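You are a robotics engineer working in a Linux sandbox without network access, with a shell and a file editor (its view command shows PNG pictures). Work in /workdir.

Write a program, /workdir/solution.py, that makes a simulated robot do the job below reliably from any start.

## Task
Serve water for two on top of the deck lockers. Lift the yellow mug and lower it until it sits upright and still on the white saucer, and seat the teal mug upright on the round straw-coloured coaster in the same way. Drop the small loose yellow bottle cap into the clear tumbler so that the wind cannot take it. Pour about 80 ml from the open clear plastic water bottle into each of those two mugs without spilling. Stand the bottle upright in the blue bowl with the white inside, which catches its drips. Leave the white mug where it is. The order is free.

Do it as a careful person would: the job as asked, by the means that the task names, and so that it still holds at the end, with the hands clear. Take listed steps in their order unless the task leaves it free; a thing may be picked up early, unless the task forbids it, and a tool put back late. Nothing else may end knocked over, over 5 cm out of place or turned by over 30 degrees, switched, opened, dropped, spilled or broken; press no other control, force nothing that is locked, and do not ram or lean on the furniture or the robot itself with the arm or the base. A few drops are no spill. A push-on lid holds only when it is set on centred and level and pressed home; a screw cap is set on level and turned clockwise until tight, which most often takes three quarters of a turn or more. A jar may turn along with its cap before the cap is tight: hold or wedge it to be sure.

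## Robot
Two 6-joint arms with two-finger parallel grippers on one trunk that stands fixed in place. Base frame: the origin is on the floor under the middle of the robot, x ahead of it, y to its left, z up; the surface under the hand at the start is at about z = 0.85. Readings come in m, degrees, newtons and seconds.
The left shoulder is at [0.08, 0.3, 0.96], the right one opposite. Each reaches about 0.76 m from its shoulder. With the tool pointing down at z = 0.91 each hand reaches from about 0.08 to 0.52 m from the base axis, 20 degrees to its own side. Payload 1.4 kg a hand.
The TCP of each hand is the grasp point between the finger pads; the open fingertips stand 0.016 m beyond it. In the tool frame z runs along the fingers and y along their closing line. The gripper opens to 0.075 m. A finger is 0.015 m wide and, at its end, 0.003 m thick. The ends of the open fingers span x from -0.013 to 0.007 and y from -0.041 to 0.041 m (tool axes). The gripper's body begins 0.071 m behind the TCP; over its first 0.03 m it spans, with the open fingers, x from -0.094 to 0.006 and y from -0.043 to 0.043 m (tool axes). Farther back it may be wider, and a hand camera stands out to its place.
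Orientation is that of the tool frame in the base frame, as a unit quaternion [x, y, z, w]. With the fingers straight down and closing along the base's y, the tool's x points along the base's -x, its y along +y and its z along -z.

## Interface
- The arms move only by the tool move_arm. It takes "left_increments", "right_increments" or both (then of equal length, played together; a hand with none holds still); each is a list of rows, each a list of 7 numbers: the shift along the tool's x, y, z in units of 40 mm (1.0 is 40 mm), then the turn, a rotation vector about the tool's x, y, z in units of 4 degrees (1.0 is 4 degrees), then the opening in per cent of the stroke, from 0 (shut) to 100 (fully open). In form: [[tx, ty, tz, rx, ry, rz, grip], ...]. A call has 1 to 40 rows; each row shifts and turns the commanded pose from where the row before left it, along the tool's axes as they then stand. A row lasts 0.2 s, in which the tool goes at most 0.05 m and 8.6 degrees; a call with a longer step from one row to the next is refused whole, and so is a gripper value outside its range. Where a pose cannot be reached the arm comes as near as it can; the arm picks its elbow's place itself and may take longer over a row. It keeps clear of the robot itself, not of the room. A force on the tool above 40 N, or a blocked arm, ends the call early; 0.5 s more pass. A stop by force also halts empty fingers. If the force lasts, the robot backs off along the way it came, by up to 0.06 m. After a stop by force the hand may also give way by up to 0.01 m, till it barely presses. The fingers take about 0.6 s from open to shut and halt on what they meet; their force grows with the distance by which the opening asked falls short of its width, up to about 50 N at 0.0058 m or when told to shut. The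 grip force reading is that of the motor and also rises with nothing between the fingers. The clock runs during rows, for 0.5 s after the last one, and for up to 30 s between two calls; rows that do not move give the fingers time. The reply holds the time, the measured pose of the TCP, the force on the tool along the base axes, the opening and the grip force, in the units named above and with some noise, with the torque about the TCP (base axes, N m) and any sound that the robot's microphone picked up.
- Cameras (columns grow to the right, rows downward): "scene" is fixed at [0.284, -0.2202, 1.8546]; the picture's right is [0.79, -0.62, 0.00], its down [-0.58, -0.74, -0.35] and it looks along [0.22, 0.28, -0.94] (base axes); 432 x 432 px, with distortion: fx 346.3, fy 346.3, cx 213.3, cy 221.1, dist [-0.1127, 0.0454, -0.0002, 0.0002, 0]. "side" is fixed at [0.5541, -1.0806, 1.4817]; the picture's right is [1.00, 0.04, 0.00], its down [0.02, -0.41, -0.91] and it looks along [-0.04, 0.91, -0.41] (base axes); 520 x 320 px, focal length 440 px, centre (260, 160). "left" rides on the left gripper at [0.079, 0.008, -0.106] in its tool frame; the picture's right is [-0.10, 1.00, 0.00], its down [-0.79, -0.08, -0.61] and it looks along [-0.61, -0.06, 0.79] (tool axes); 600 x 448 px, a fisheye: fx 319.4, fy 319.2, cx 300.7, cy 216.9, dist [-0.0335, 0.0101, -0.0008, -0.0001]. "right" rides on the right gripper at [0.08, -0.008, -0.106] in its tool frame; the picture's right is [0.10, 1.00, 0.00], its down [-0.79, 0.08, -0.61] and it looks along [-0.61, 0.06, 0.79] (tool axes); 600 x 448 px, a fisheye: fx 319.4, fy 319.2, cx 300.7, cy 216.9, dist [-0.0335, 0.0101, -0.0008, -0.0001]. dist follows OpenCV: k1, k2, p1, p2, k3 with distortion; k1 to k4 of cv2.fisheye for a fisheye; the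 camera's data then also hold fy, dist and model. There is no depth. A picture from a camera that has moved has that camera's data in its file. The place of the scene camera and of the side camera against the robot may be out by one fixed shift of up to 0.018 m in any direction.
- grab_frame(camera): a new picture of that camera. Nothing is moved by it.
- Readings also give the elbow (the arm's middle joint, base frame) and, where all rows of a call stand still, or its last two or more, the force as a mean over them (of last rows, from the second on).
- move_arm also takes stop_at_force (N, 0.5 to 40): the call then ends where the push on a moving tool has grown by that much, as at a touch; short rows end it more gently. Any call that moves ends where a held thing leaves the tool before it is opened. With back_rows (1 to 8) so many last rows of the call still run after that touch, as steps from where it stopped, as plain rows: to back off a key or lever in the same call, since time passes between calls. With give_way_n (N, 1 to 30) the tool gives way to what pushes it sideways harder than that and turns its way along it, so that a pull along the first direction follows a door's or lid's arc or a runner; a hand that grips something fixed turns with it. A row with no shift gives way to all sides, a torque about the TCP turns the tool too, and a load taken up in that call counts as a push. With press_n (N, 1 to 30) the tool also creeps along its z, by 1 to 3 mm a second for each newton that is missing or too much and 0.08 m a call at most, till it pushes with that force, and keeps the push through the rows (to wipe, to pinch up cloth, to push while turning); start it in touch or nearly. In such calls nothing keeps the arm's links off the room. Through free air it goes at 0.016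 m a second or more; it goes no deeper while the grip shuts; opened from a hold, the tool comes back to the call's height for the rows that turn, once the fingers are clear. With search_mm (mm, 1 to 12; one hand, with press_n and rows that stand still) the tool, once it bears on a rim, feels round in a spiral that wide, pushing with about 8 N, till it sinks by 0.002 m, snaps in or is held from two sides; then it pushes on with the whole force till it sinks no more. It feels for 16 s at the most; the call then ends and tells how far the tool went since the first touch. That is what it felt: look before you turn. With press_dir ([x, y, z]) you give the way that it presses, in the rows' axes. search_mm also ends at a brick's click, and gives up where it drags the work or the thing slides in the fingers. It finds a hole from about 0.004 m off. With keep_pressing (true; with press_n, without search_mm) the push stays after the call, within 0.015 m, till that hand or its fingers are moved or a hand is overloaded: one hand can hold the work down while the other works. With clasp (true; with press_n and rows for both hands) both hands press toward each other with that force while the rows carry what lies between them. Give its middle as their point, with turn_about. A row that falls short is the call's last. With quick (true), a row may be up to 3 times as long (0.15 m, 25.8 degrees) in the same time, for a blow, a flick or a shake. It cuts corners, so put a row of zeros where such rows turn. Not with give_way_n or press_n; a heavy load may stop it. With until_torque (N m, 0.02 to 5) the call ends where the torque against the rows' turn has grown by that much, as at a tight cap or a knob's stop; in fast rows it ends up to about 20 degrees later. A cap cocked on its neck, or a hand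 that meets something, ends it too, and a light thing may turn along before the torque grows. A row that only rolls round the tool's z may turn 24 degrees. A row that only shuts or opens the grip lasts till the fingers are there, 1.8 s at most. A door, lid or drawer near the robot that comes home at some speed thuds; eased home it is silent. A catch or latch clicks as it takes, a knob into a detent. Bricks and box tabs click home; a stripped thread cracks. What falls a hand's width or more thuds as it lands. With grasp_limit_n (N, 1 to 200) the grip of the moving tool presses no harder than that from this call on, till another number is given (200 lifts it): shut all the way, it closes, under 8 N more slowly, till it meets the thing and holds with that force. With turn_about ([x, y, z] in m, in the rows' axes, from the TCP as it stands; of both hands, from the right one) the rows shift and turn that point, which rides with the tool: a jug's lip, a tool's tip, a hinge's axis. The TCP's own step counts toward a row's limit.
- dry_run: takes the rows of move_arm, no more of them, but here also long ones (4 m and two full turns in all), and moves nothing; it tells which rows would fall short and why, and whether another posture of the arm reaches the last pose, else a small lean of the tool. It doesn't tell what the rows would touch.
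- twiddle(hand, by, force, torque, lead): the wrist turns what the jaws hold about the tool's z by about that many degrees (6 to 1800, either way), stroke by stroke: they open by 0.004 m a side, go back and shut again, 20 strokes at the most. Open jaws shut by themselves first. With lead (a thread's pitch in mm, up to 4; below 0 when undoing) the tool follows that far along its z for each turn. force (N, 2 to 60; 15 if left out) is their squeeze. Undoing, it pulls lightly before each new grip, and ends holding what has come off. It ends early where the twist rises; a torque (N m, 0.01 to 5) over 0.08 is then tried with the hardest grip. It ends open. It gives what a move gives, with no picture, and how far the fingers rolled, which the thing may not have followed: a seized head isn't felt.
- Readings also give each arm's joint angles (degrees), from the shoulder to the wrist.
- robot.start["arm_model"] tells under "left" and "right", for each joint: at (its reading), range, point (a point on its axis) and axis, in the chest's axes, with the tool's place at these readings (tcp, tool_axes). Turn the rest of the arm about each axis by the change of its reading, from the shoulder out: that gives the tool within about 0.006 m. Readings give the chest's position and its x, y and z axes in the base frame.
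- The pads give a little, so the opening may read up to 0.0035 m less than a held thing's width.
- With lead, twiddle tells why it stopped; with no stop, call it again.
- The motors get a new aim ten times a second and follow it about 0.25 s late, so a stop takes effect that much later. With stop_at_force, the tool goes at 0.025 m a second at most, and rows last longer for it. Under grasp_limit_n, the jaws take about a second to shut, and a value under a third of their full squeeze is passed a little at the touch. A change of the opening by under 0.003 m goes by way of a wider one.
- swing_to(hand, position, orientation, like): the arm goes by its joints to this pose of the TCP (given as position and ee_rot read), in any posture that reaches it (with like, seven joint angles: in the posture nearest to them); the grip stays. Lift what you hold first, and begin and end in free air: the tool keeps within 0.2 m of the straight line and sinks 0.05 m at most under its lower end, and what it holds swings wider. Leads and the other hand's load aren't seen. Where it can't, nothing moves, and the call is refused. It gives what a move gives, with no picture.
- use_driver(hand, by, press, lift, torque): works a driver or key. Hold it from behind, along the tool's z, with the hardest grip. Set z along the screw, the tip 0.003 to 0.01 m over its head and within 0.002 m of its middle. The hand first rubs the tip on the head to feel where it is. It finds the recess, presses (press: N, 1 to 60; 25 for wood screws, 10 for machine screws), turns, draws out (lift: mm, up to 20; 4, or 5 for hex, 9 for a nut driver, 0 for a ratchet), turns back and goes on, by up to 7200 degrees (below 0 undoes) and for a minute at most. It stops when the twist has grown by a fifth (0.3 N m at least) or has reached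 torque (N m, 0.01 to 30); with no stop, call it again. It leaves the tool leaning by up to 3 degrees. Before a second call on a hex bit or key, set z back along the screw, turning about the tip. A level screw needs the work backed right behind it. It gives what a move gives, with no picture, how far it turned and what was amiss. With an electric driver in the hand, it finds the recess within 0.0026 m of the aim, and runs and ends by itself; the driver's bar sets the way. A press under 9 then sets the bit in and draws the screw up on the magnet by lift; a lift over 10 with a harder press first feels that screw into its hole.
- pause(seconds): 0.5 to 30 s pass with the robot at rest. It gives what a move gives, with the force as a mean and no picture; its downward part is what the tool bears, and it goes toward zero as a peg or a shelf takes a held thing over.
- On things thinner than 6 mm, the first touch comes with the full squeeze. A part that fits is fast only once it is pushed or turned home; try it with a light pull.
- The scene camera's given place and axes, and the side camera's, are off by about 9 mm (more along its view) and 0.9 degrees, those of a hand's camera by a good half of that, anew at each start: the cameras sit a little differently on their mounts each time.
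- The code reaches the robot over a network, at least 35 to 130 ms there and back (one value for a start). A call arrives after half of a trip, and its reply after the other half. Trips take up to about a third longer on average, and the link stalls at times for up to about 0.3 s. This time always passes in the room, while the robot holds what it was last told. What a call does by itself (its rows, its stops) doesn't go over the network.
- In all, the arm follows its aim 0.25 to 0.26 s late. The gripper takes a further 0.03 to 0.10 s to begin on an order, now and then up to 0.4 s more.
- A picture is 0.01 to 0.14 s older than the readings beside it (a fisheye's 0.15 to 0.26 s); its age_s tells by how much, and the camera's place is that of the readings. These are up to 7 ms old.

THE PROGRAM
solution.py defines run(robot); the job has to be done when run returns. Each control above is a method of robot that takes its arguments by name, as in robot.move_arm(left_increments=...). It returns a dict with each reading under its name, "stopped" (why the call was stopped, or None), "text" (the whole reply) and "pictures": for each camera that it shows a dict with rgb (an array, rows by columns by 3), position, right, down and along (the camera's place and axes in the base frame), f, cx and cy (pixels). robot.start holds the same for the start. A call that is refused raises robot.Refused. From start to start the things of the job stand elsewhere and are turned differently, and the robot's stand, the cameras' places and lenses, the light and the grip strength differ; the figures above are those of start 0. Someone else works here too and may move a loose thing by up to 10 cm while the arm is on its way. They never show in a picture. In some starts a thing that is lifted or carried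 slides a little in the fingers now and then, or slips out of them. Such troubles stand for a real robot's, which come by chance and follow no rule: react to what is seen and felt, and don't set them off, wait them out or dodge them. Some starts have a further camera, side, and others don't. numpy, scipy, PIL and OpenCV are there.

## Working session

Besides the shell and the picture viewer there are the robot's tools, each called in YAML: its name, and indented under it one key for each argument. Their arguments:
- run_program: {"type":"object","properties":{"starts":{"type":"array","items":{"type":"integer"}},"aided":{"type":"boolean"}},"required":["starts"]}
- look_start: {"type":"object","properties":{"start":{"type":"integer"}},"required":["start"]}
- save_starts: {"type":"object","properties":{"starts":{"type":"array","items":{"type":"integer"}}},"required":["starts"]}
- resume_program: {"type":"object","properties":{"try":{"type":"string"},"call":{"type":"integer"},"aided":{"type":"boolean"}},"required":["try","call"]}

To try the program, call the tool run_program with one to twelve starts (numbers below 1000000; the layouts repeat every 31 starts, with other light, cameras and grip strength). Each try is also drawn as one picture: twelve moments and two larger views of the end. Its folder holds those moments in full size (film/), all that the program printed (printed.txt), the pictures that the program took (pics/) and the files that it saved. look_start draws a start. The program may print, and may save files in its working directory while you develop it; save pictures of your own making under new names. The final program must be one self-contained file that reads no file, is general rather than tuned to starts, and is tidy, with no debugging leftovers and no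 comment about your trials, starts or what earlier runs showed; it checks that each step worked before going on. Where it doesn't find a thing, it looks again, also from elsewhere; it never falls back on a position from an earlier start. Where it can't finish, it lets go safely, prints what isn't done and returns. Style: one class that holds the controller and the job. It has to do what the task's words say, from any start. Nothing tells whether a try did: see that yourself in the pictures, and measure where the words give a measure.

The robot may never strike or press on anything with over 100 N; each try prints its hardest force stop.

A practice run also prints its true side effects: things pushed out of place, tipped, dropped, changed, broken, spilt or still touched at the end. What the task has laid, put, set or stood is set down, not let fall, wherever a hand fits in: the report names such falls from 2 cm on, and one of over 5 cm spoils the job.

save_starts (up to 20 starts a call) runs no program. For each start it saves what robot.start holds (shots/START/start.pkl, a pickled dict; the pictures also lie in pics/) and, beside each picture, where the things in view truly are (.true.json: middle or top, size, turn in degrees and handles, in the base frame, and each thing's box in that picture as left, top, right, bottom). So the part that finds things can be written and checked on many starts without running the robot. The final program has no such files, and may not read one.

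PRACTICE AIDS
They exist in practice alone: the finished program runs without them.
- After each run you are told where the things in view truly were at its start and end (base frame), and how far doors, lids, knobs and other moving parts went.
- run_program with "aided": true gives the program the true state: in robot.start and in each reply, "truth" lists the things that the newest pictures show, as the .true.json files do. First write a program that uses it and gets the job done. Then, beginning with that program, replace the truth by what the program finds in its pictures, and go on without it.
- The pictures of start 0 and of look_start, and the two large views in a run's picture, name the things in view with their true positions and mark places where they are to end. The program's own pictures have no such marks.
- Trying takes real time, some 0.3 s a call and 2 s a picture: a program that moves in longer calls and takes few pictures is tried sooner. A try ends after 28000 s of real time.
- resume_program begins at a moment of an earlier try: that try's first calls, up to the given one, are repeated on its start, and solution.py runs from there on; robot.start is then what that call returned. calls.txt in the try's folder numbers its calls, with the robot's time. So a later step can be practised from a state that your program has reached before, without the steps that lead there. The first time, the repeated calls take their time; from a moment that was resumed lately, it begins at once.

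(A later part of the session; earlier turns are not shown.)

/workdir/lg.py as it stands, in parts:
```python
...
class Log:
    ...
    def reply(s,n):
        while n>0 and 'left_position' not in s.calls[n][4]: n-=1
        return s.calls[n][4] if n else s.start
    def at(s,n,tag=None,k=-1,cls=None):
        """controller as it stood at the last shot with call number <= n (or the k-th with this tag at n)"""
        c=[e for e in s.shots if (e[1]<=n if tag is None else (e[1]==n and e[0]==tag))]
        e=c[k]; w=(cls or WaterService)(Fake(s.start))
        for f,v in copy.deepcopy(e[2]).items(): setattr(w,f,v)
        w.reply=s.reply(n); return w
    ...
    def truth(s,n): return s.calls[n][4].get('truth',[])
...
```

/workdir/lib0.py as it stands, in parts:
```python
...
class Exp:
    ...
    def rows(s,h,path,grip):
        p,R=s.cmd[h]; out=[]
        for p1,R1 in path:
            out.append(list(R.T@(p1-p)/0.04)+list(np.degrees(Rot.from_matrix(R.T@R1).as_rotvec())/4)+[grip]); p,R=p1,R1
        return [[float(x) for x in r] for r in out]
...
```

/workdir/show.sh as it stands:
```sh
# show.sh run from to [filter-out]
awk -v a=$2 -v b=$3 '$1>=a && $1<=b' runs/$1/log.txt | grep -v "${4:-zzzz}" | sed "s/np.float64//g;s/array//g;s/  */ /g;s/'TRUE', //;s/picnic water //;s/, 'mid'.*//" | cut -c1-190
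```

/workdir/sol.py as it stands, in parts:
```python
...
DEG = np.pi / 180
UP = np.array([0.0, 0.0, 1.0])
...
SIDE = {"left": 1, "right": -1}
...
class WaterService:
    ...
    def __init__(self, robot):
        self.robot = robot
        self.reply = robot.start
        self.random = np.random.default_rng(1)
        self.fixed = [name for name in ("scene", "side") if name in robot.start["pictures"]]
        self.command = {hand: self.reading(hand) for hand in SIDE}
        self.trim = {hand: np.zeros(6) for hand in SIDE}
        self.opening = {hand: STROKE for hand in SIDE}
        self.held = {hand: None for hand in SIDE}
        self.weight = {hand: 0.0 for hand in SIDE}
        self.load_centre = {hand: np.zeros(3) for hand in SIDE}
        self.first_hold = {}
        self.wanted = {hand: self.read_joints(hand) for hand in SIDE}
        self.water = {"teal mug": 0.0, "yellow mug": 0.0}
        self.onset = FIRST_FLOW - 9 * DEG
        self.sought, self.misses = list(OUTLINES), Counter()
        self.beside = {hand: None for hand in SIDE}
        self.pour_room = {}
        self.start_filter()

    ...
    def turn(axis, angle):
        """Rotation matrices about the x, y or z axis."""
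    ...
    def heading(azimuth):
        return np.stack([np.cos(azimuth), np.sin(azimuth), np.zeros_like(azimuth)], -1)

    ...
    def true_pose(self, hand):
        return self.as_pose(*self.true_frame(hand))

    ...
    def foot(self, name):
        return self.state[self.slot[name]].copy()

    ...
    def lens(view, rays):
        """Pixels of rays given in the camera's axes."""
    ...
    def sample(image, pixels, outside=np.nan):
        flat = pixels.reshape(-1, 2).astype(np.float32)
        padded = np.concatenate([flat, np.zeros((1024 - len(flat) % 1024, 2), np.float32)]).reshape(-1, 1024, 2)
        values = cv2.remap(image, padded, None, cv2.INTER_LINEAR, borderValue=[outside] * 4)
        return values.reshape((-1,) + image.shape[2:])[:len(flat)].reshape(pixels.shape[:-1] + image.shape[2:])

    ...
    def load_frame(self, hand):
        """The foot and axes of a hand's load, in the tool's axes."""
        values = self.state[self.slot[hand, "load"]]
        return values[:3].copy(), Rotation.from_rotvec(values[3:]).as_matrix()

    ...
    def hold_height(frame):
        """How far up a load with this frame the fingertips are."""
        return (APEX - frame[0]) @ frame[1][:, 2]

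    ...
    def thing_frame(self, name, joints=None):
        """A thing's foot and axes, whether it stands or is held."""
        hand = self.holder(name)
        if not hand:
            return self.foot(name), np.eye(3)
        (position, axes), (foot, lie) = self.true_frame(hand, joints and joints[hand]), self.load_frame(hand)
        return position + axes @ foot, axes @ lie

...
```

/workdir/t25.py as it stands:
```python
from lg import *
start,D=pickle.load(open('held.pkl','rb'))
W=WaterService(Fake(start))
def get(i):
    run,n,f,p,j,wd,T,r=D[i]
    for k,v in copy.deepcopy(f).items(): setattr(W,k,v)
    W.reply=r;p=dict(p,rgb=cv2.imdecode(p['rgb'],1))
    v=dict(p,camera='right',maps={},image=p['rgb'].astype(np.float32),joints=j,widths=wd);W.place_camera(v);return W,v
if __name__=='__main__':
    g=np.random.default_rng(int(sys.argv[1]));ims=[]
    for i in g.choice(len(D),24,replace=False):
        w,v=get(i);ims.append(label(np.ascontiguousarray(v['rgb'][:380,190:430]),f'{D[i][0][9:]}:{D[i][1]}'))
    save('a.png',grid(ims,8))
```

```bash
cd /workdir && cat > t27.py <<'E'
from t25 import *
import time
def shade(v):
    g=np.log(v['image'].mean(-1)+12)
    return np.tanh((cv2.GaussianBlur(g,(0,0),1.5)-cv2.GaussianBlur(g,(0,0),6))/.15)
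def pix(w,v,feet,lies,P):
    eye,ax=w.mount['right']
    return w.lens(v,np.float32(P)@np.float32(np.swapaxes(lies,-1,-2)@ax)+np.float32((feet-eye)@ax)[...,None,:])
def learn(w,v):
    f,A=w.load_frame('right');e=(w.mount['right'][0]-f)@A
    P=(0.0328*w.heading(np.arctan2(e[1],e[0])+np.linspace(-1.05,1.05,60))[:,None]+np.linspace(0.062,0.124,60)[:,None]*UP).reshape(-1,3)
    s=w.sample(shade(v),pix(w,v,f,A,P),0)
    k=np.argsort(-np.abs(s))[:1500:3]
    return (f,A),P[k],s[k]
rng=np.random.default_rng(0)
SP=np.array([.02,.001,.008,1*DEG,8*DEG,1*DEG])
def track(w,v,ref,last):
    (f,A),P,s=ref;im=shade(v);elite=np.array([np.zeros(6),last])
    for count,width,keep in ((1500,1,20),(600,.25,10),(400,.1,5),(300,.04,3),(200,.02,1)):
        d=elite[np.arange(count)%len(elite)]+width**np.array([1,.4,1,.4,1,.4])*SP*rng.standard_normal((count,6));d[:len(elite)]=elite
        T=Rotation.from_rotvec(d[:,3:]).as_matrix()
        c=w.sample(im,pix(w,v,T@f+d[:,:3],T@A,P),0)
        sc=c@s/np.sqrt((c*c).sum(-1)*(s@s)+1e-9)-.002*((d/SP)**2).sum(-1)
        o=np.argsort(-sc)[:keep];elite=d[o]
    return elite[0],sc[o[0]]
if __name__=='__main__':
  for run in dict.fromkeys(d[0] for d in D):
    if sys.argv[1:] and not any(a in run for a in sys.argv[1:]): continue
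    ref=None;rows=[];t0=time.time()
    for i in [i for i,d in enumerate(D) if d[0]==run]:
        w,v=get(i);fh=D[i][2].get('first_hold',{}).get('right',[0])[0]
        if ref is None or np.any(fh!=key): ref=learn(w,v);last=np.zeros(6);key=fh;rows.append('|')
        last,sc=track(w,v,ref,last);T=Rotation.from_rotvec(last[3:]).as_matrix();f,A=T@ref[0][0]+last[:3],T@ref[0][1]
        bf,bA=w.load_frame('right')
        pitch=lambda A:np.degrees(np.arctan2(A[2,2],-A[0,2]))
        rows.append('%d:%d(%.0f,%.0f/%.0f)'%(D[i][1],sc*100,1000*(w.hold_height((f,A))-w.hold_height(ref[0])),pitch(A)-pitch(ref[0][1]),pitch(bA)-pitch(ref[0][1])))
    print(run,'%.1fs'%((time.time()-t0)/len(rows)),' '.join(rows).replace('-0,','0,').replace('-0/','0/').replace('-0)','0)'))
E
OMP_NUM_THREADS=1 python t27.py start57 start59 start106 start61 start113
```

```text
022_start106 0.2s | 140:100(0,0/0) 143:98(0,0/0) 148:98(0,0/-1) 155:92(0,0/0) 161:92(0,0/0) 176:99(0,0/0) 179:99(0,0/0) 184:98(1,0/0) 189:84(3,1/-1) 200:95(2,0/-1) 203:96(2,1/-1) 208:96(1,0/-1) 213:86(1,0/0) 217:89(1,0/0) 228:96(1,0/-1) 232:95(1,0/0) 236:94(1,0/0) 240:81(3,2/0) 244:81(3,2/0) 250:72(3,2/0) 254:71(3,2/0) 258:72(4,2/0) 262:70(4,2/0) 266:80(4,2/0) 270:82(3,2/0) 274:75(3,2/0) 279:86(2,0/-1) 283:88(1,0/0) 289:88(0,-1/-1) | 370:100(0,0/0) 373:95(0,0/0) 378:97(0,0/0) 383:89(0,0/0) 389:88(0,0/0) 396:90(0,-1/0) 400:90(-1,-1/0) 404:89(-1,-1/0) 408:89(-1,-1/0) 413:98(0,0/-1) 416:99(0,0/0) 424:99(0,0/0)
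022_start113 0.1s | 101:100(0,0/0)
022_start57 0.2s | 99:99(0,0/0) 108:97(0,0/0) 113:96(0,0/0) 116:93(0,0/0) 124:93(-1,0/0) 132:93(-1,0/0) 136:93(-1,0/1) 142:93(0,0/0) 148:93(-1,0/1) 152:92(-1,0/1) 156:93(0,0/1) 160:93(-1,0/1) 164:93(-1,0/1) 169:94(0,0/0) 175:76(8,-1/-2) 186:60(7,-6/-6) 194:65(7,-6/-7) 203:65(7,-6/-8) 209:60(8,-9/-8) 213:60(6,-10/-8) 217:52(9,-10/-11) 223:53(20,-11/-10) 227:50(19,-12/-14) 232:53(19,-13/-15) 239:51(19,-13/-15)
024_start106 0.1s | 142:100(0,0/0) 149:89(0,0/0) | 179:100(0,0/0) 186:98(0,0/1) | 216:99(0,0/0) 219:98(0,0/0) 224:98(0,0/0) 227:74(0,0/0) 231:74(1,1/0) 239:74(1,1/0) 243:73(1,1/0) 247:74(0,0/0) 251:73(0,0/0) 255:73(0,0/0) 259:85(0,0/0) 263:84(-2,-1/-1) 267:79(-2,-2/-2) 272:88(-2,-2/-2) 277:90(0,-1/-2) 282:71(0,0/-2) 286:74(-1,-2/-2) 292:73(-1,-2/-2) 296:74(-1,-1/-2) 300:73(-1,-2/-2) 304:74(-1,-2/-2) 308:73(-1,-2/-2) 313:90(-2,-2/-2) 316:89(-1,-2/-1) 323:90(-1,-2/-1)
024_start113 0.2s | 98:100(0,0/0) 103:86(-1,-1/1) 107:82(-2,-2/1) 110:83(-3,-3/0) 118:81(-3,-3/0) 126:75(-3,-4/0) 132:79(-3,-3/0) 136:79(-3,-4/0) 140:79(-3,-4/0) 144:82(-2,-3/0) 148:82(-3,-4/0) 152:84(-3,-3/0) 156:84(-3,-4/1) 161:90(-2,-2/0) 166:90(-2,-2/0) 169:80(-2,-3/0) 177:77(-2,-3/0) 186:83(-3,-4/0) 190:82(-3,-4/0) 194:83(-3,-4/0) 198:85(-3,-4/0) 202:89(-3,-4/-1) 205:90(-2,-3/-1) 211:89(-2,-3/-2)
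024_start57 0.2s | 101:100(0,0/0) 110:94(-1,-1/0) 115:91(-3,-2/0) 118:88(0,0/0) 126:88(-2,-1/0) 134:88(-2,-2/0) 138:87(-2,-1/0) 144:88(-2,-1/0) 150:87(0,0/0) 154:86(-2,-1/0) 158:89(-1,-1/1) 162:88(-1,-1/1) 166:88(-1,-1/1) 171:92(0,0/0) 177:91(0,0/0) 182:85(0,0/0) 188:83(-1,-1/0) 201:78(1,-4/-3) 207:77(1,-4/-3) 211:77(1,-4/-3) 215:78(2,-4/-3) 219:86(1,-4/-3) 222:77(8,-2/1) 229:77(4,-5/-1) 236:69(11,-4/-1) 244:71(11,-4/1)
024_start59 0.2s | 136:99(0,0/0) 141:84(6,-2/-2) 146:78(6,-2/-2) 151:67(5,-3/-2) 159:68(5,-3/-2) 168:69(-2,-11/-2) 174:69(-1,-10/-2) 180:68(-1,-9/-2) 186:69(-1,-9/-2) 192:68(-1,-9/-2) 198:68(3,-5/-2) 204:70(2,-6/-2) 210:69(2,-6/-2) 217:77(5,-3/-1) 222:77(5,-3/-2) 225:66(4,-4/-2) 231:67(3,-5/-2) 240:62(3,-7/-3) 244:57(3,-10/-7) 249:57(3,-11/-8) 255:57(2,-12/-8) 262:60(3,-10/-9) 266:58(3,-10/-9) 270:56(4,-10/-9) 274:74(4,-9/-8) | 296:100(0,0/0) 301:91(1,1/0) 304:91(1,1/0) 310:90(-1,0/0)
024_start61 0.2s | 138:100(0,0/0) 143:97(0,0/0) 148:93(2,1/0) 152:86(1,0/0) 157:87(0,0/0) 163:85(-1,-1/-1) 167:86(0,0/-1) 171:86(-1,-1/-1) 175:85(-1,-1/-1) 179:87(0,-1/-1) 183:85(0,0/-1) 187:86(0,0/-1) 191:85(0,0/-1) 195:85(0,-1/-1) 200:92(0,0/-1) 205:92(0,0/-1) 210:83(-1,-1/-1) 216:82(0,-1/0) 224:82(0,-1/0) 228:82(0,-1/0) 232:83(0,-1/0) 236:83(0,-1/1) 240:83(0,-1/1) 244:94(-1,-2/0) 247:94(-1,-2/-1) 254:93(-1,-2/-1)
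```

```bash
cd /workdir && sed -i 's/(0,0),1.5)-cv2.GaussianBlur(g,(0,0),6))\/.15/(0,0),1.0)-cv2.GaussianBlur(g,(0,0),2.5))\/.06/; s/np.linspace(0.062,0.124,60)/np.linspace(0.064,0.119,100)/; s/1.05,1.05,60/1.05,1.05,100/; s/\[:1500:3\]/[:2100:3]/; s/(200,.02,1))/(300,.02,3),(200,.01,1))/' t27.py && OMP_NUM_THREADS=1 python t27.py start57 start59 024_start113 start61
```

```text
022_start57 0.2s | 99:100(0,0/0) 108:95(0,0/0) 113:95(0,0/0) 116:95(0,0/0) 124:94(0,0/0) 132:94(0,0/0) 136:95(0,0/1) 142:95(0,0/0) 148:95(1,0/1) 152:95(0,0/1) 156:94(0,0/1) 160:95(0,0/1) 164:94(0,0/1) 169:92(0,0/0) 175:74(6,-2/-2) 186:65(10,-4/-6) 194:70(8,-6/-7) 203:71(8,-6/-8) 209:63(8,-8/-8) 213:63(8,-9/-8) 217:59(8,-13/-11) 223:55(17,-16/-10) 227:56(17,-15/-14) 232:54(17,-15/-15) 239:58(17,-15/-15)
024_start113 0.2s | 98:100(0,0/0) 103:81(0,0/1) 107:85(1,1/1) 110:88(0,0/0) 118:87(-1,-1/0) 126:82(-1,-2/0) 132:85(0,0/0) 136:84(1,0/0) 140:85(1,0/0) 144:86(0,-1/0) 148:88(-1,-1/0) 152:88(-1,-2/0) 156:88(-1,-2/1) 161:93(-1,-1/0) 166:93(-1,-1/0) 169:89(0,-1/0) 177:79(0,-1/0) 186:89(-1,-2/0) 190:89(-1,-2/0) 194:89(-1,-2/0) 198:88(-1,-2/0) 202:87(-2,-3/-1) 205:88(-1,-2/-1) 211:90(1,0/-2)
024_start57 0.2s | 101:100(0,0/0) 110:96(0,0/0) 115:93(0,0/0) 118:95(0,0/0) 126:94(0,0/0) 134:94(0,0/0) 138:95(0,0/0) 144:93(0,0/0) 150:94(0,0/0) 154:95(0,0/0) 158:95(1,0/1) 162:93(-1,0/1) 166:94(0,0/1) 171:91(-1,-1/0) 177:91(-1,-1/0) 182:90(0,0/0) 188:88(-1,-1/0) 201:75(1,-4/-3) 207:81(2,-3/-3) 211:81(1,-3/-3) 215:81(1,-4/-3) 219:87(0,-4/-3) 222:82(5,-4/1) 229:80(5,-4/-1) 236:79(11,-4/-1) 244:83(11,-4/1)
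024_start59 0.2s | 136:100(0,0/0) 141:86(2,-6/-2) 146:87(4,-4/-2) 151:83(4,-4/-2) 159:83(4,-4/-2) 168:83(4,-4/-2) 174:82(4,-4/-2) 180:83(4,-4/-2) 186:82(4,-4/-2) 192:83(4,-4/-2) 198:83(4,-4/-2) 204:81(5,-4/-2) 210:82(5,-3/-2) 217:84(5,-3/-1) 222:86(5,-3/-2) 225:76(5,-3/-2) 231:77(5,-3/-2) 240:72(2,-9/-3) 244:70(3,-11/-7) 249:71(3,-11/-8) 255:72(3,-11/-8) 262:73(3,-11/-9) 266:73(3,-11/-9) 270:73(3,-11/-9) 274:86(3,-11/-8) | 296:100(0,0/0) 301:91(0,0/0) 304:92(0,0/0) 310:91(0,0/0)
024_start61 0.2s | 138:100(0,0/0) 143:98(0,0/0) 148:91(1,1/0) 152:94(0,0/0) 157:92(0,0/0) 163:93(0,0/-1) 167:93(-1,-1/-1) 171:92(-1,-1/-1) 175:92(-1,-1/-1) 179:92(0,0/-1) 183:91(0,0/-1) 187:91(0,0/-1) 191:91(0,0/-1) 195:92(0,0/-1) 200:94(-1,-1/-1) 205:95(-1,-1/-1) 210:89(-1,-2/-1) 216:91(-1,-1/0) 224:90(-1,-1/0) 228:90(-1,-1/0) 232:90(0,-1/0) 236:90(-1,-1/1) 240:91(-1,-1/1) 244:95(-1,-1/0) 247:95(-1,-1/-1) 254:95(-1,-1/-1)
```

```bash
cd /workdir && for r in 109 58 106; do n=$(grep -m1 "not over its" runs/024_start$r/log.txt | awk '{print $1}'); echo == $r; bash show.sh 024_start$r $((n-26)) $n 'travel\|splash\|lip miss\|look scene\|look side\|plan_placing' | cut -c1-200 | tail -24; done
```

```text
== 109
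 64 143.1 place right .
 64 143.1 -> [([-1.6, 0. ]), (0.02073221281170845)]
 64 143.1 -> [([-1.6, 0. ]), (0.02073221281170845)]
 67 146.4 look right sau99 yel77 tea85
 67 146.4 load teal mug foot [608.9 -8.4 27.3] tilt [-2.4 -0.6] inhand [ 66.9 -32.4 42.3] [-45.1 -1.5 -35.3] W 2.6 w 9.0 run -2 ('mug', [0.595, -0.02, 0.921], 'tilt', 1, [0.875, 0.967]
 67 146.4 -> [([-3.5, 1.5]), (0.023189760744571686)]
 68 152.6 settle right [-0.7 1.5 1.3] -> [-0.7 1.5 1.3] 0 trim [0. 0. 0. 0. 0. 0.]
 69 152.6 look right tea74
 69 152.6 load teal mug foot [639.3 -82.1 34.8] tilt [-1.7 -0.4] inhand [ 66.2 -32.2 43.2] [-45.1 -1.6 -35.4] W 2.6 w 7.4 run -2 ('mug', [0.629, -0.094, 0.927], 'tilt', 6, [0.876, 0.977]
 69 152.6 -> [([-1.5, 0. ]), (0.019956771284341812)]
 70 155.2 settle right [-1.5 1.3 2.2] -> [-1.5 1.3 2.2] 0 trim [0. 0. 0. 0. 0. 0.]
 72 157.8 settle right [-1.2 0.3 6.4] -> [ 0.3 -0.1 -0.3] 1 trim [-0.1 0.2 0.8 -1. 0.2 -0.5]
 73 157.8 SLID teal mug
 75 157.8 look right tea79
 75 157.8 load teal mug foot [646.9 -86.9 17.4] tilt [-5.3 1.8] inhand [ 63.5 -34.7 51.6] [-41.7 -0. -39.3] W 2.6 w 7.4 run 1 ('mug', [0.631, -0.096, 0.911], 'tilt', 5, [0.862, 0.959]
 75 157.8 lift right 2.5796880046745287
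 78 165.5 look right tea61
 78 165.5 load teal mug foot [643.9 -88.9 22.7] tilt [-4.7 2.1] inhand [ 61.8 -35.6 51.9] [-41.4 0.4 -39.6] W 2.8 w 6.2 run 0 ('mug', [0.634, -0.098, 0.914], 'tilt', 8, [0.863, 0.965]
 81 170.0 settle right [ 0. 0.2 -10.2] -> [0.6 0.2 3.3] 2 trim [-0. -1.1 -0.5 0.3 -0. -0. ]
 81 170.0 !! RuntimeError('the teal mug is not over its place')
 81 170.0 !! RuntimeError('the teal mug is not over its place')
 81 170.0 !! RuntimeError('the teal mug is not over its place')
 81 170.0 recover
 81 170.0 survey
== 58
 69 145.6 settle left [-2.2 1.4 -7.9] -> [0.4 0.4 2.6] 1 trim [ 0.1 -0. -1.1 0.4 -0.2 0.1]
 69 145.6 place left .
 69 145.6 -> [([0., 0.]), (0.027149774134159088)]
 69 145.6 -> [([0., 0.]), (0.027149774134159088)]
 73 148.8 look left bow-38 sau67 coa54 tea78
 73 148.8 load teal mug foot [547.4 -37.3 15.1] tilt [-0.4 0.5] inhand [ 61.5 -35.7 52.3] [-42.7 0.3 -38.2] W 2.3 w 6.5 run -1 ('mug', [0.544, -0.029, 0.909], 'tilt', 1, [0.864, 0.954]
 73 148.8 -> [([0., 0.]), (0.02635740488767624)]
 74 155.6 settle left [-3.9 -2.5 1.4] -> [-3.9 -2.5 1.4] 0 trim [0. 0. 0. 0. 0. 0.]
 75 155.6 look left sau99 bot64 tea79
 75 155.6 load teal mug foot [604.8 7.5 38.7] tilt [-0.4 1. ] inhand [ 60.3 -36.5 49.2] [-42.7 0.9 -38.2] W 2.3 w 6.5 run -4 ('mug', [0.597, 0.011, 0.929], 'tilt', 1, [0.885, 0.974]
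 75 155.6 -> [([2., 0.]), (0.029553499072790146)]
 76 158.2 settle left [-2.6 0.5 0.6] -> [-2.6 0.5 0.6] 0 trim [0. 0. 0. 0. 0. 0.]
 78 160.8 settle left [-2.9 0.9 -3.5] -> [-0.9 0.2 -2.6] 1 trim [-0. 0.1 -0.4 -0.4 0.3 -0.2]
 79 160.8 SLID teal mug
 81 160.8 look left sau99 bot76 tea72
 81 160.8 load teal mug foot [602.7 14. 12. ] tilt [ 5.2 -3.6] inhand [ 72.3 -29.3 48.1] [-46.3 -3.5 -33.6] W 2.3 w 6.5 run 4 ('mug', [0.6, 0.014, 0.906], 'tilt', 1, [0.861, 0.952]
 81 160.8 lift left 2.2527776760852567
 84 167.8 look left sau99 bot68 tea85
 84 167.8 load teal mug foot [594.5 21.3 26. ] tilt [ 6.9 -5.1] inhand [ 72.7 -28.9 47.9] [-46.4 -3.9 -33.4] W 1.6 w 6.5 run 4 ('mug', [0.597, 0.016, 0.926], 'tilt', 2, [0.88, 0.971]
 84 167.8 !! RuntimeError('the teal mug is not over its place')
 84 167.8 !! RuntimeError('the teal mug is not over its place')
 84 167.8 !! RuntimeError('the teal mug is not over its place')
 84 167.8 recover
 84 167.8 survey
== 106
355 779.0 -> [([-21.5, 0. ]), (0.02987578462064266)]
355 779.0 -> [([-21.5, 0. ]), (0.02987578462064266)]
356 787.9 -> [([-21.5, 0. ]), (0.02987578462064266)]
359 790.2 look left coa79 tea59 bot55 yel98
359 790.2 load yellow mug foot [585.6 3.1 52.6] tilt [-3. 1.] inhand [66.9 32.8 41.1] [-46.3 0.5 -33.8] W 3.7 w 10.8 run -1 ('mug', [0.563, 0.001, 0.947], 'tilt', 2, [0.901, 0.993]
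359 790.2 -> [([-21.5, 0. ]), (0.029873281225562095)]
360 795.8 settle left [ 0.3 -0.8 10.5] -> [ 0.3 -0.8 10.5] 0 trim [0. 0. 0. 0. 0. 0.]
363 795.8 SLID yellow mug
364 795.8 locate coaster False [ 670.1 -129.8 849.9] [ 670.1 -129.8 849.9]
364 795.8 look left coa-19 tea32 yel94
364 795.8 look right sau99 tea90 yel82
364 795.8 load yellow mug foot [648.9 63.5 54. ] tilt [1.6 0.2] inhand [69.7 32.8 40.1] [-47.4 -0.3 -32.3] W 3.7 w 10.8 run 2 ('mug', [0.632, 0.063, 0.946], 'tilt', 1, [0.901, 0.991]
364 795.8 -> [([-21.5, 0. ]), (0.029869764551520347)]
365 803.9 settle left [-2.4 -0.6 1.4] -> [-2.4 -0.6 1.4] 0 trim [0. 0. 0. 0. 0. 0.]
368 807.8 settle left [-1.5 -0.3 6.5] -> [-0.6 0.4 1.9] 2 trim [ 0.1 1. 0.3 -0.8 -0.2 0.4]
371 807.8 look left coa50 tea56 yel91
371 807.8 look right sau99 tea92 yel85
371 807.8 load yellow mug foot [669.9 64.3 25.3] tilt [-4.7 0.7] inhand [65.8 32.9 46.3] [-45.2 -0.2 -35.2] W 3.7 w 8.6 run 2 ('mug', [0.648, 0.063, 0.917], 'tilt', 6, [0.866, 0.968]
371 807.8 lift left 3.726004401233182
374 815.8 look left coa79 tea57 yel96
374 815.8 load yellow mug foot [668.7 66.1 42.2] tilt [-4.1 0. ] inhand [64.1 34.1 46.9] [-45. -0.5 -35.5] W 3.9 w 8.6 run 1 ('mug', [0.647, 0.064, 0.936], 'tilt', 5, [0.885, 0.986]
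374 815.8 !! RuntimeError('the yellow mug is not over its place')
374 815.8 !! RuntimeError('the yellow mug is not over its place')
374 815.8 recover
```

```bash
cd /workdir && python - <<'E'
from lg import *
import os
for run in ['024_start57']+[r for r in sorted(os.listdir('runs')) if r[:3] in('020','021','022')]:
    if not os.path.exists(f'runs/{run}/log.txt') or ('left the tool' not in open(f'runs/{run}/log.txt').read() and 'slipped out' not in open(f'runs/{run}/log.txt').read()): continue
    L=Log(run)
    for n,e in L.calls.items():
        if e[4].get('stopped') and 'left the' in e[4]['stopped']:
            print(run,n,e[4]['stopped'][:70])
            for k in range(n-2,n+4):
                r=L.calls[k][4]
                if 'left_width' in r: print('   ',k,L.calls[k][2],[h[:1] for h in SIDE if h+'_increments' in L.calls[k][3] or L.calls[k][3].get('hand')==h],'t%.1f'%r['t'],r['left_width'],r['right_width'],np.array(r['left_position'])*1000,np.array(r['right_position'])*1000)
E
```

```text
024_start57 421 stopped in row 1 (left hand): the held thing left the tool; the comman
    419 move_arm ['l'] t973.9 0.0065 0.0401 [540.2 108.  962.9] [ 231.  -545.3 1101. ]
    420 move_arm ['l'] t974.9 0.0067 0.0401 [546.9 104.6 983.2] [ 231.  -545.3 1101.1]
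    421 move_arm ['r'] t976.1 0.0001 0.0401 [550.8 103.6 998.1] [ 231.2 -545.2 1100.9]
    422 swing_to ['r'] t977.0 0.0001 0.0401 [550.7 103.4 998.1] [ 231.4 -545.  1100.9]
020_start57 513 stopped in row 9 (left hand): the held thing left the tool; the comman
    513 move_arm ['l'] t1075.1 0.0 0.0399 [ 717.6   63.8 1077.2] [ 605.9  -59.1 1095.4]
    514 swing_to ['l'] t1076.0 0.0 0.0399 [ 717.5   63.4 1076.8] [ 605.9  -59.1 1095.3]
    515 move_arm ['l'] t1077.6 0.0402 0.0399 [ 717.2   63.1 1076.7] [ 605.9  -59.1 1095.3]
    516 move_arm ['l'] t1079.5 0.0402 0.0399 [ 714.7   62.9 1108.6] [ 605.9  -59.  1095.3]
022_start104 380 stopped in row 9 (left hand): the held thing left the tool; the comman
    380 move_arm ['l'] t756.3 0.0 0.075 [630.9 184.2 995. ] [ 231.4 -546.6 1099.9]
    381 swing_to ['l'] t757.1 0.0 0.075 [630.9 183.9 995.1] [ 231.4 -546.6 1099.9]
    382 move_arm ['l'] t758.7 0.04 0.075 [630.8 183.7 995.1] [ 231.4 -546.6 1099.9]
    383 move_arm ['l'] t763.3 0.04 0.075 [ 232.5  544.5 1099.5] [ 231.4 -546.6 1099.9]
022_start109 66 stopped in row 9 (right hand): the held thing left the tool; the comma
    64 move_arm ['r'] t133.4 0.0386 0.0095 [ 231.5  544.4 1100. ] [482.4  35.7 966.7]
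    65 move_arm ['l'] t141.1 0.0386 0.0095 [ 611.6  125.5 1148.2] [482.5  35.9 967.8]
    66 move_arm ['r'] t143.6 0.0386 0.0002 [ 612.2  125.6 1148.6] [572.1  58.6 995.3]
    67 swing_to ['r'] t144.4 0.0386 0.0002 [ 612.2  125.7 1148.5] [572.2  58.4 994.8]
    68 move_arm ['r'] t146.0 0.0386 0.0399 [ 612.1  125.6 1148.5] [572.1  58.  994.7]
    69 move_arm ['r'] t148.2 0.0386 0.0399 [ 612.1  125.6 1148.5] [ 572.6   57.7 1028.4]
```

```bash
cd /workdir && cat src/b_kin.py | sed -n 1,60p; cat ed.py smoke.py
```

```text
class WaterService:
    """The controller and the job."""

    def __init__(self, robot):
        self.robot = robot
        self.reply = robot.start
        self.random = np.random.default_rng(1)
        self.fixed = [name for name in ("scene", "side") if name in robot.start["pictures"]]
        self.command = {hand: self.reading(hand) for hand in SIDE}
        self.trim = {hand: np.zeros(6) for hand in SIDE}
        self.opening = {hand: STROKE for hand in SIDE}
        self.held = {hand: None for hand in SIDE}
        self.weight = {hand: 0.0 for hand in SIDE}
        self.load_centre = {hand: np.zeros(3) for hand in SIDE}
        self.first_hold = {}
        self.wanted = {hand: self.read_joints(hand) for hand in SIDE}
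        self.water = {"teal mug": 0.0, "yellow mug": 0.0}
        self.onset = FIRST_FLOW - 9 * DEG
        self.sought, self.misses = list(OUTLINES), Counter()
        self.beside = {hand: None for hand in SIDE}
        self.pour_room = {}
        self.start_filter()

    # ------------------------------------------------------------------ geometry

    @staticmethod
    def turn(axis, angle):
        """Rotation matrices about the x, y or z axis."""
        angle = np.asarray(angle, float)
        matrix = np.zeros(angle.shape + (3, 3))
        i, j = (axis + 1) % 3, (axis + 2) % 3
        matrix[..., axis, axis] = 1
        matrix[..., i, i] = matrix[..., j, j] = np.cos(angle)
        matrix[..., j, i] = np.sin(angle)
        matrix[..., i, j] = -np.sin(angle)
        return matrix

    @staticmethod
    def unit(vectors):
        return vectors / (np.linalg.norm(vectors, axis=-1, keepdims=True) + 1e-12)

    @staticmethod
    def heading(azimuth):
        return np.stack([np.cos(azimuth), np.sin(azimuth), np.zeros_like(azimuth)], -1)

    def axes(self, pose):
        return self.turn(2, pose[..., 3]) @ self.turn(1, pose[..., 4] + np.pi / 2) @ self.turn(2, pose[..., 5])

    @staticmethod
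    def as_pose(position, axes):
        azimuth = np.arctan2(axes[..., 1, 2], axes[..., 0, 2])
        pitch = -np.arcsin(np.clip(axes[..., 2, 2], -1, 1))
        roll = np.arctan2(axes[..., 2, 1], -axes[..., 2, 0])
        return np.concatenate([position, np.stack([azimuth, pitch, roll], -1)], -1)

    def forward(self, hand, joints, links=False):
        """The TCP's position and axes at these joint angles, or the spheres round the arm's links."""
        base, shoulder, elbow, pitch, yaw, roll = np.moveaxis(joints, -1, 0)
        plane = self.turn(2, base)
def rep(f,*pairs):
    p='/workdir/src/'+f if '/' not in f else f;s=open(p).read()
    for a,b in zip(pairs[::2],pairs[1::2]):
        assert s.count(a)==1,(f,s.count(a),a[:80]);s=s.replace(a,b)
    open(p,'w').write(s)
def fn(f,name,new):
    """replace a whole method (or delete it with new='')"""
    import re
    p='/workdir/src/'+f;s=open(p).read()
    m=re.search(r'(    @staticmethod\n)?    def %s\(.*?\n(?=\n    (def |@|# ---)|\n\ndef |\n?\Z)'%name,s,re.S)
    assert m,name
    s=s[:m.start()]+(new.strip('\n')+'\n' if new else '')+s[m.end()+(0 if new else 1):]
    open(p,'w').write(s)
"""runs the debug wrapper on the kinematic robot"""
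import dry,sys,types,numpy as np
g=dict(vars(dry));g['WaterService']=dry.Dry
exec(open('dbg.py').read(),g)
class K(dry.Kin):
    def move_arm(s,**k):
        r=dict(super().move_arm(**k));r.pop('pictures',None);return r
p=g['Proxy'](K(dry.load(0)));D=g['Dbg']
D.snap=dry.Dry.snap;D.look=lambda s,*c:[{}]*len(c)
w=D(p);w.out=open('/tmp/smoke.txt','w');w.W,w.Y=dry.layout(0);w.log=[];w.gap=1;w.serve()
```

```bash
cd /workdir && cat > t28.py <<'E'
from t25 import *
import time
def texture(v,b):
    g=np.log(v['image'].mean(-1)+12)
    return np.tanh((cv2.GaussianBlur(g,(0,0),b)-cv2.GaussianBlur(g,(0,0),2.5*b))/.06/b)
def pix(w,v,feet,lies,P):
    eye,ax=w.mount['right']
    return w.lens(v,np.float32(P)@np.float32(np.swapaxes(lies,-1,-2)@ax)+np.float32((feet-eye)@ax)[...,None,:])
def learn(w,v):
    f,A=w.load_frame('right');e=(w.mount['right'][0]-f)@A
    P=(0.0328*w.heading(np.arctan2(e[1],e[0])+np.linspace(-1.05,1.05,100))[:,None]+np.linspace(0.064,0.119,100)[:,None]*UP).reshape(-1,3)
    M={}
    for b in (3,1):
        s=w.sample(texture(v,b),pix(w,v,f,A,P),0);k=np.argsort(-np.abs(s))[:2100*b:3*b*b];M[b]=P[k],s[k]/np.linalg.norm(s[k])
    return (f,A),M
rng=np.random.default_rng(0)
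SP=np.array([.025,.001,.006,1*DEG,8*DEG,1*DEG])
def frames(f,A,d):
    T=Rotation.from_rotvec(d[...,3:]).as_matrix()
    return np.einsum('...ij,...j->...i',T,f-d[...,:1]*A[:,2])+d[...,:3]*[0,1,1],T@A
def track(w,v,ref,last):
    (f,A),M=ref;elite=np.array([last])
    def score(d,b):
        c=w.sample(texture(v,b),pix(w,v,*frames(f,A,d),M[b][0]),0)
        return c@M[b][1]/(np.linalg.norm(c,axis=-1)+1e-9)
    for b,count,width,keep in ((3,3000,1,20),(3,1000,.25,10),(1,600,.1,5),(1,400,.04,3),(1,300,.015,1)):
        d=elite[np.arange(count)%len(elite)]+width**np.array([1,.4,.7,.4,.7,.4])*SP*rng.standard_normal((count,6));d[:len(elite)]=elite;d[-1]=last
        d[:,0]=np.abs(d[:,0])
        sc=score(d,b);o=np.argsort(-sc+.002*((d/SP)**2).sum(-1))[:keep];elite=d[o]
    return elite[0],sc[o[0]],sc[-1]
if __name__=='__main__':
  for run in dict.fromkeys(d[0] for d in D):
    if sys.argv[1:] and not any(a in run for a in sys.argv[1:]): continue
    ref=None;rows=[];t0=time.time();G=[];S=[]
    I=[i for i,d in enumerate(D) if d[0]==run]
    if run=='024_start106': I=I[4:5]+I[:4]+I[5:]
    for i in I:
        w,v=get(i);fh=D[i][2].get('first_hold',{}).get('right',[0])[0]
        if ref is None or np.any(fh!=key) and run!='024_start106': ref=learn(w,v);last=np.zeros(6);key=fh;rows.append('|')
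        d,sc,old=track(w,v,ref,last);f,A=frames(*ref[0],d);f0,A0=frames(*ref[0],last)
        shift=np.linalg.norm(f-f0+np.outer([0,.213],(A-A0)[:,2]),axis=-1).max()
        bf,bA=w.load_frame('right');pitch=lambda A:np.degrees(np.arctan2(A[2,2],-A[0,2]));S.append(sc)
        if shift>.003:
            rows.append('%d:%d>%d s%.0f(%.0f,%.0f/%.0f)'%(D[i][1],old*100,sc*100,shift*1000,1000*d[0],pitch(A)-pitch(ref[0][1]),pitch(bA)-pitch(ref[0][1]))+'*'*int(sc>old+.1))
            if sc>old+.1: last=d
    print(run,'%.1fs min %.2f'%((time.time()-t0)/len(I),min(S)),' '.join(rows),flush=True)
E
(OMP_NUM_THREADS=1 python t28.py 022_ > a0.txt &  OMP_NUM_THREADS=1 python t28.py 024_ > a1.txt; wait); cat a0.txt a1.txt | cut -c1-420
```

```text
022_start104 0.3s min 0.63 | 238:11>70 s7(1,-2/-1)* 310:16>63 s4(1,-3/-1)* 327:65>68 s3(0,-4/-2) 330:43>66 s4(3,-2/-2)*
022_start106 0.3s min 0.73 | 203:56>94 s4(0,-1/-1)* 258:72>79 s5(2,1/-0) |
022_start107 0.2s min 0.82 | 220:30>89 s7(1,-2/-1)*
022_start108 0.3s min 0.81 | 204:79>81 s3(2,1/-1)
022_start109 0.3s min 0.66 | 198:49>77 s3(0,-1/-1)* 245:27>65 s9(4,-5/-4)* 262:65>68 s3(3,-6/-4) 281:19>70 s9(8,-8/-6)* 288:69>69 s3(9,-6/-5)
022_start111 0.3s min 0.81 | 262:39>84 s4(1,1/-0)*
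022_start112 0.3s min 0.89 |
022_start113 0.3s min 1.00 |
022_start115 0.3s min 0.84 |
022_start57 0.2s min 0.54 | 175:-2>75 s9(8,-1/-2)* 186:15>66 s8(10,-5/-6)* 209:1>64 s7(10,-8/-8)* 217:4>59 s9(9,-13/-11)* 223:-11>57 s12(22,-12/-10)*
022_start95 0.2s min 0.66 | | 231:29>65 s6(5,-1/-4)* 234:66>75 s4(3,-3/-4) 240:62>74 s5(3,-3/-4)* 255:10>65 s9(5,-7/-10)* 303:69>73 s4(3,-9/-8) 340:66>69 s4(3,-9/-7)
022_start98 0.2s min 0.82 |
024_start106 0.3s min 0.36 | 142:4>40 s31(30,4/5)* 149:42>44 s6(33,6/5) 179:-4>36 s7(32,5/3)* 219:-12>98 s33(0,0/-0)* 267:0>81 s5(1,-1/-2)* 282:52>78 s4(0,-2/-2)*
024_start108 0.3s min 0.87 |
024_start109 0.3s min 0.83 |
024_start113 0.3s min 0.80 | 107:83>85 s3(1,1/1) 132:76>85 s3(1,-1/0) 136:74>84 s5(0,-2/0) 140:73>85 s4(0,-1/0)* 194:83>87 s3(0,-1/0)
024_start54 0.3s min 0.88 |
024_start56 0.3s min 0.73 | 246:-10>74 s5(1,-1/-2)* 260:52>72 s4(0,-2/-1)*
024_start57 0.2s min 0.76 | 201:18>75 s6(3,-3/-3)* 215:76>81 s3(2,-4/-3) 219:80>87 s4(1,-4/-3) 222:6>82 s5(7,-3/1)* 236:16>80 s6(13,-4/-1)*
024_start58 0.3s min 0.86 |
024_start59 0.3s min 0.66 | 141:33>88 s10(5,-4/-2)* 159:75>80 s4(5,-5/-2) 174:74>80 s4(7,-2/-2) 204:74>79 s4(7,-3/-2) 217:79>85 s3(4,-5/-1) 240:35>75 s7(6,-6/-3)* 244:20>66 s4(7,-8/-7)* 249:66>71 s5(6,-10/-8) 255:65>72 s6(6,-11/-8) 262:66>74 s7(5,-12/-9) 266:66>71 s4(7,-10/-9) 270:66>73 s5(6,-10/-9) 274:78>85 s5(6,-10/-8) |
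024_start60 0.2s min 0.72 | 228:11>72 s5(1,-1/-1)* 244:55>75 s6(0,-4/-2)*
024_start61 0.2s min 0.87 | 210:81>88 s4(0,-1/-1) 224:83>89 s3(0,-1/-0) 236:81>89 s3(0,-1/1)
```

```bash
cd /workdir && cat > t29.py <<'E'
from lg import *
import os
for run in sorted(os.listdir('runs')):
    if not run.startswith(('022','024')): continue
    L=Log(run)
    for e in L.shots:
        if e[0]=='lower' and e[2]['held']['right']=='bottle':
            w=L.at(e[1],'lower');g=w.foot('bowl');f,A=w.thing_frame('bottle')
            if np.hypot(*(f-g)[:2])>.03: continue
            a=w.true_pose('right')[3];R=w.turn(2,a)
            s='before %s tilt %s'%((f-g)@R*1000,np.degrees(A[:,2]@R)[:2])
            w.reply=L.reply(e[1]+1);f,A=w.thing_frame('bottle')
            s+=' after %s tilt %s'%((f-g)@R*1000,np.degrees(A[:,2]@R)[:2])
            T0=[t for k in L.views if k<e[1] for t in L.truth(k) if t['name']=='bowl'][0]
            T=[t for k in L.views if k>e[1] for t in L.truth(k)];b=[t for t in T if t['name']=='bowl'][-1];o=[t for t in T if 'bottle' in t['name']][-1]
            print(run[2:].replace('start',''),s,'W%.1f'%w.weight['right'],'true',((np.array(o['centre'])-T0['centre'])@R*1000)[:2],o['tilt'],'bowl',((np.array(b['centre'])-T0['centre'])@R*1000)[:2])
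E
OMP_NUM_THREADS=1 python t29.py
```

```text
2_104 before [ 0.   0.1 13.7] tilt [-0.2  0. ] after [2.2 0.4 9.3] tilt [-0.7 -0. ] W2.7 true [2. 3.] 0 bowl [0. 0.]
2_106 before [ 1.   0.6 16.1] tilt [-0.3  0.1] after [1.  0.6 7. ] tilt [-0.4 -0. ] W3.4 true [2.  1.1] 0 bowl [0. 0.]
2_106 before [ 0.6 -0.3 15.3] tilt [-0.2  0. ] after [ 1.1 -0.2  7.6] tilt [-0.9 -0.1] W2.6 true [2.  1.1] 0 bowl [0. 0.]
2_107 before [ 1.1 -1.4 15.1] tilt [-0.1  0.5] after [ 2.6 -1.7  7.8] tilt [-0.8  0.5] W2.5 true [3.1 0.7] 0 bowl [0. 0.]
2_108 before [-0.2 -0.9 16. ] tilt [ 0.1 -0. ] after [ 2.7 -0.6  8.6] tilt [-0.8 -0.1] W2.4 true [4.4 2.3] 1 bowl [0. 0.]
2_109 before [-0.3 -1.6 15.7] tilt [0.1 0.5] after [ 0.5 -1.5  6. ] tilt [-0.1  0.5] W2.5 true [0.1 1. ] 0 bowl [0. 0.]
2_111 before [ 1.2 -0.5 15.6] tilt [-0.7 -0. ] after [ 5.4 -0.9 13.4] tilt [-1.8  0. ] W2.7 true [1.9 1.2] 0 bowl [0. 0.]
2_112 before [ 1.4  0.3 15.5] tilt [-0.5  0.1] after [ 1.6 -0.1  8.2] tilt [-0.8 -0.1] W2.8 true [0.8 1.1] 0 bowl [0. 0.]
2_115 before [ 0.9 -1.1 15.4] tilt [0.1 0.3] after [ 1.5 -1.1  7.6] tilt [-0.6  0.2] W2.4 true [2.1 0.8] 0 bowl [0. 0.]
2_57 before [-0.4  0.6 15.8] tilt [ 0.4 -0.3] after [ 4.5 -1.4  8.7] tilt [-1.   0.2] W3.1 true [-1.8 -0.8] 6 bowl [0. 0.]
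2_95 before [ 0.4 -0.9 14. ] tilt [-0.2  0.2] after [ 1.4 -1.2  6.9] tilt [-0.8  0.2] W2.6 true [-3.8 -3.2] 0 bowl [0. 0.]
2_98 before [-0.7  0.4 16.2] tilt [ 0.  -0.2] after [0.2 0.2 6.2] tilt [-0.3 -0.1] W2.4 true [0.9 2. ] 0 bowl [0. 0.]
4_106 before [ 0.  -0.3 15.6] tilt [-0.   0.1] after [ 2.  -0.5  7.1] tilt [-0.9  0.1] W2.6 true [1.9 3.1] 0 bowl [0. 0.]
4_108 before [-0.6  0.3 14.5] tilt [ 0.  -0.1] after [2.8 0.4 8.8] tilt [-1.  -0.1] W2.2 true [1.7 3.8] 1 bowl [0. 0.]
4_109 before [-0.1 -0.3 15.8] tilt [-0.1  0. ] after [ 1.9 -0.6  8. ] tilt [-0.8  0. ] W2.4 true [2.2 1.8] 0 bowl [0. 0.]
4_113 before [ 0.3  0.2 14.8] tilt [-0.3 -0.1] after [0.9 0.1 7.2] tilt [-0.3 -0.1] W2.4 true [-5.1 -0.7] 0 bowl [0. 0.]
4_54 before [-0.2 -0.4 15. ] tilt [ 0.1 -0.2] after [2.  0.1 6.8] tilt [-0.3 -0.1] W2.6 true [2.8 1.4] 0 bowl [0. 0.]
4_56 before [ 0.4 -0.6 13.9] tilt [-0.2  0.2] after [ 2.9 -0.6  8. ] tilt [-1.1  0.2] W2.6 true [2. 1.] 0 bowl [0. 0.]
4_57 before [ 0.3  0.2 15.3] tilt [ 0.  -0.1] after [ 5.4 -1.5 11. ] tilt [-1.9  0.2] W3.0 true [3.1 0.3] 10 bowl [ 4.5 -0.2]
4_58 before [-0.9 -0.9 15.6] tilt [0.  0.3] after [ 1.3 -0.6  8.8] tilt [-1.   0.2] W2.9 true [0.1 2. ] 0 bowl [0. 0.]
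4_59 before [ 0.4 -0.7 16.3] tilt [-0.3  0.3] after [ 4.5 -0.5 14.2] tilt [-2.2  0.3] W3.0 true [ 5.  -0.1] 0 bowl [0. 0.]
4_60 before [-0.6 -0.8 15.4] tilt [-0.1 -0.1] after [-0.  -0.8  6.4] tilt [-0.3 -0.1] W2.7 true [1. 2.] 0 bowl [0. 0.]
4_61 before [-0.  -0.9 15. ] tilt [ 0.2 -0.1] after [0.7 0.  6.7] tilt [-0.4  0. ] W2.8 true [0.8 3.1] 0 bowl [0. 0.]
```

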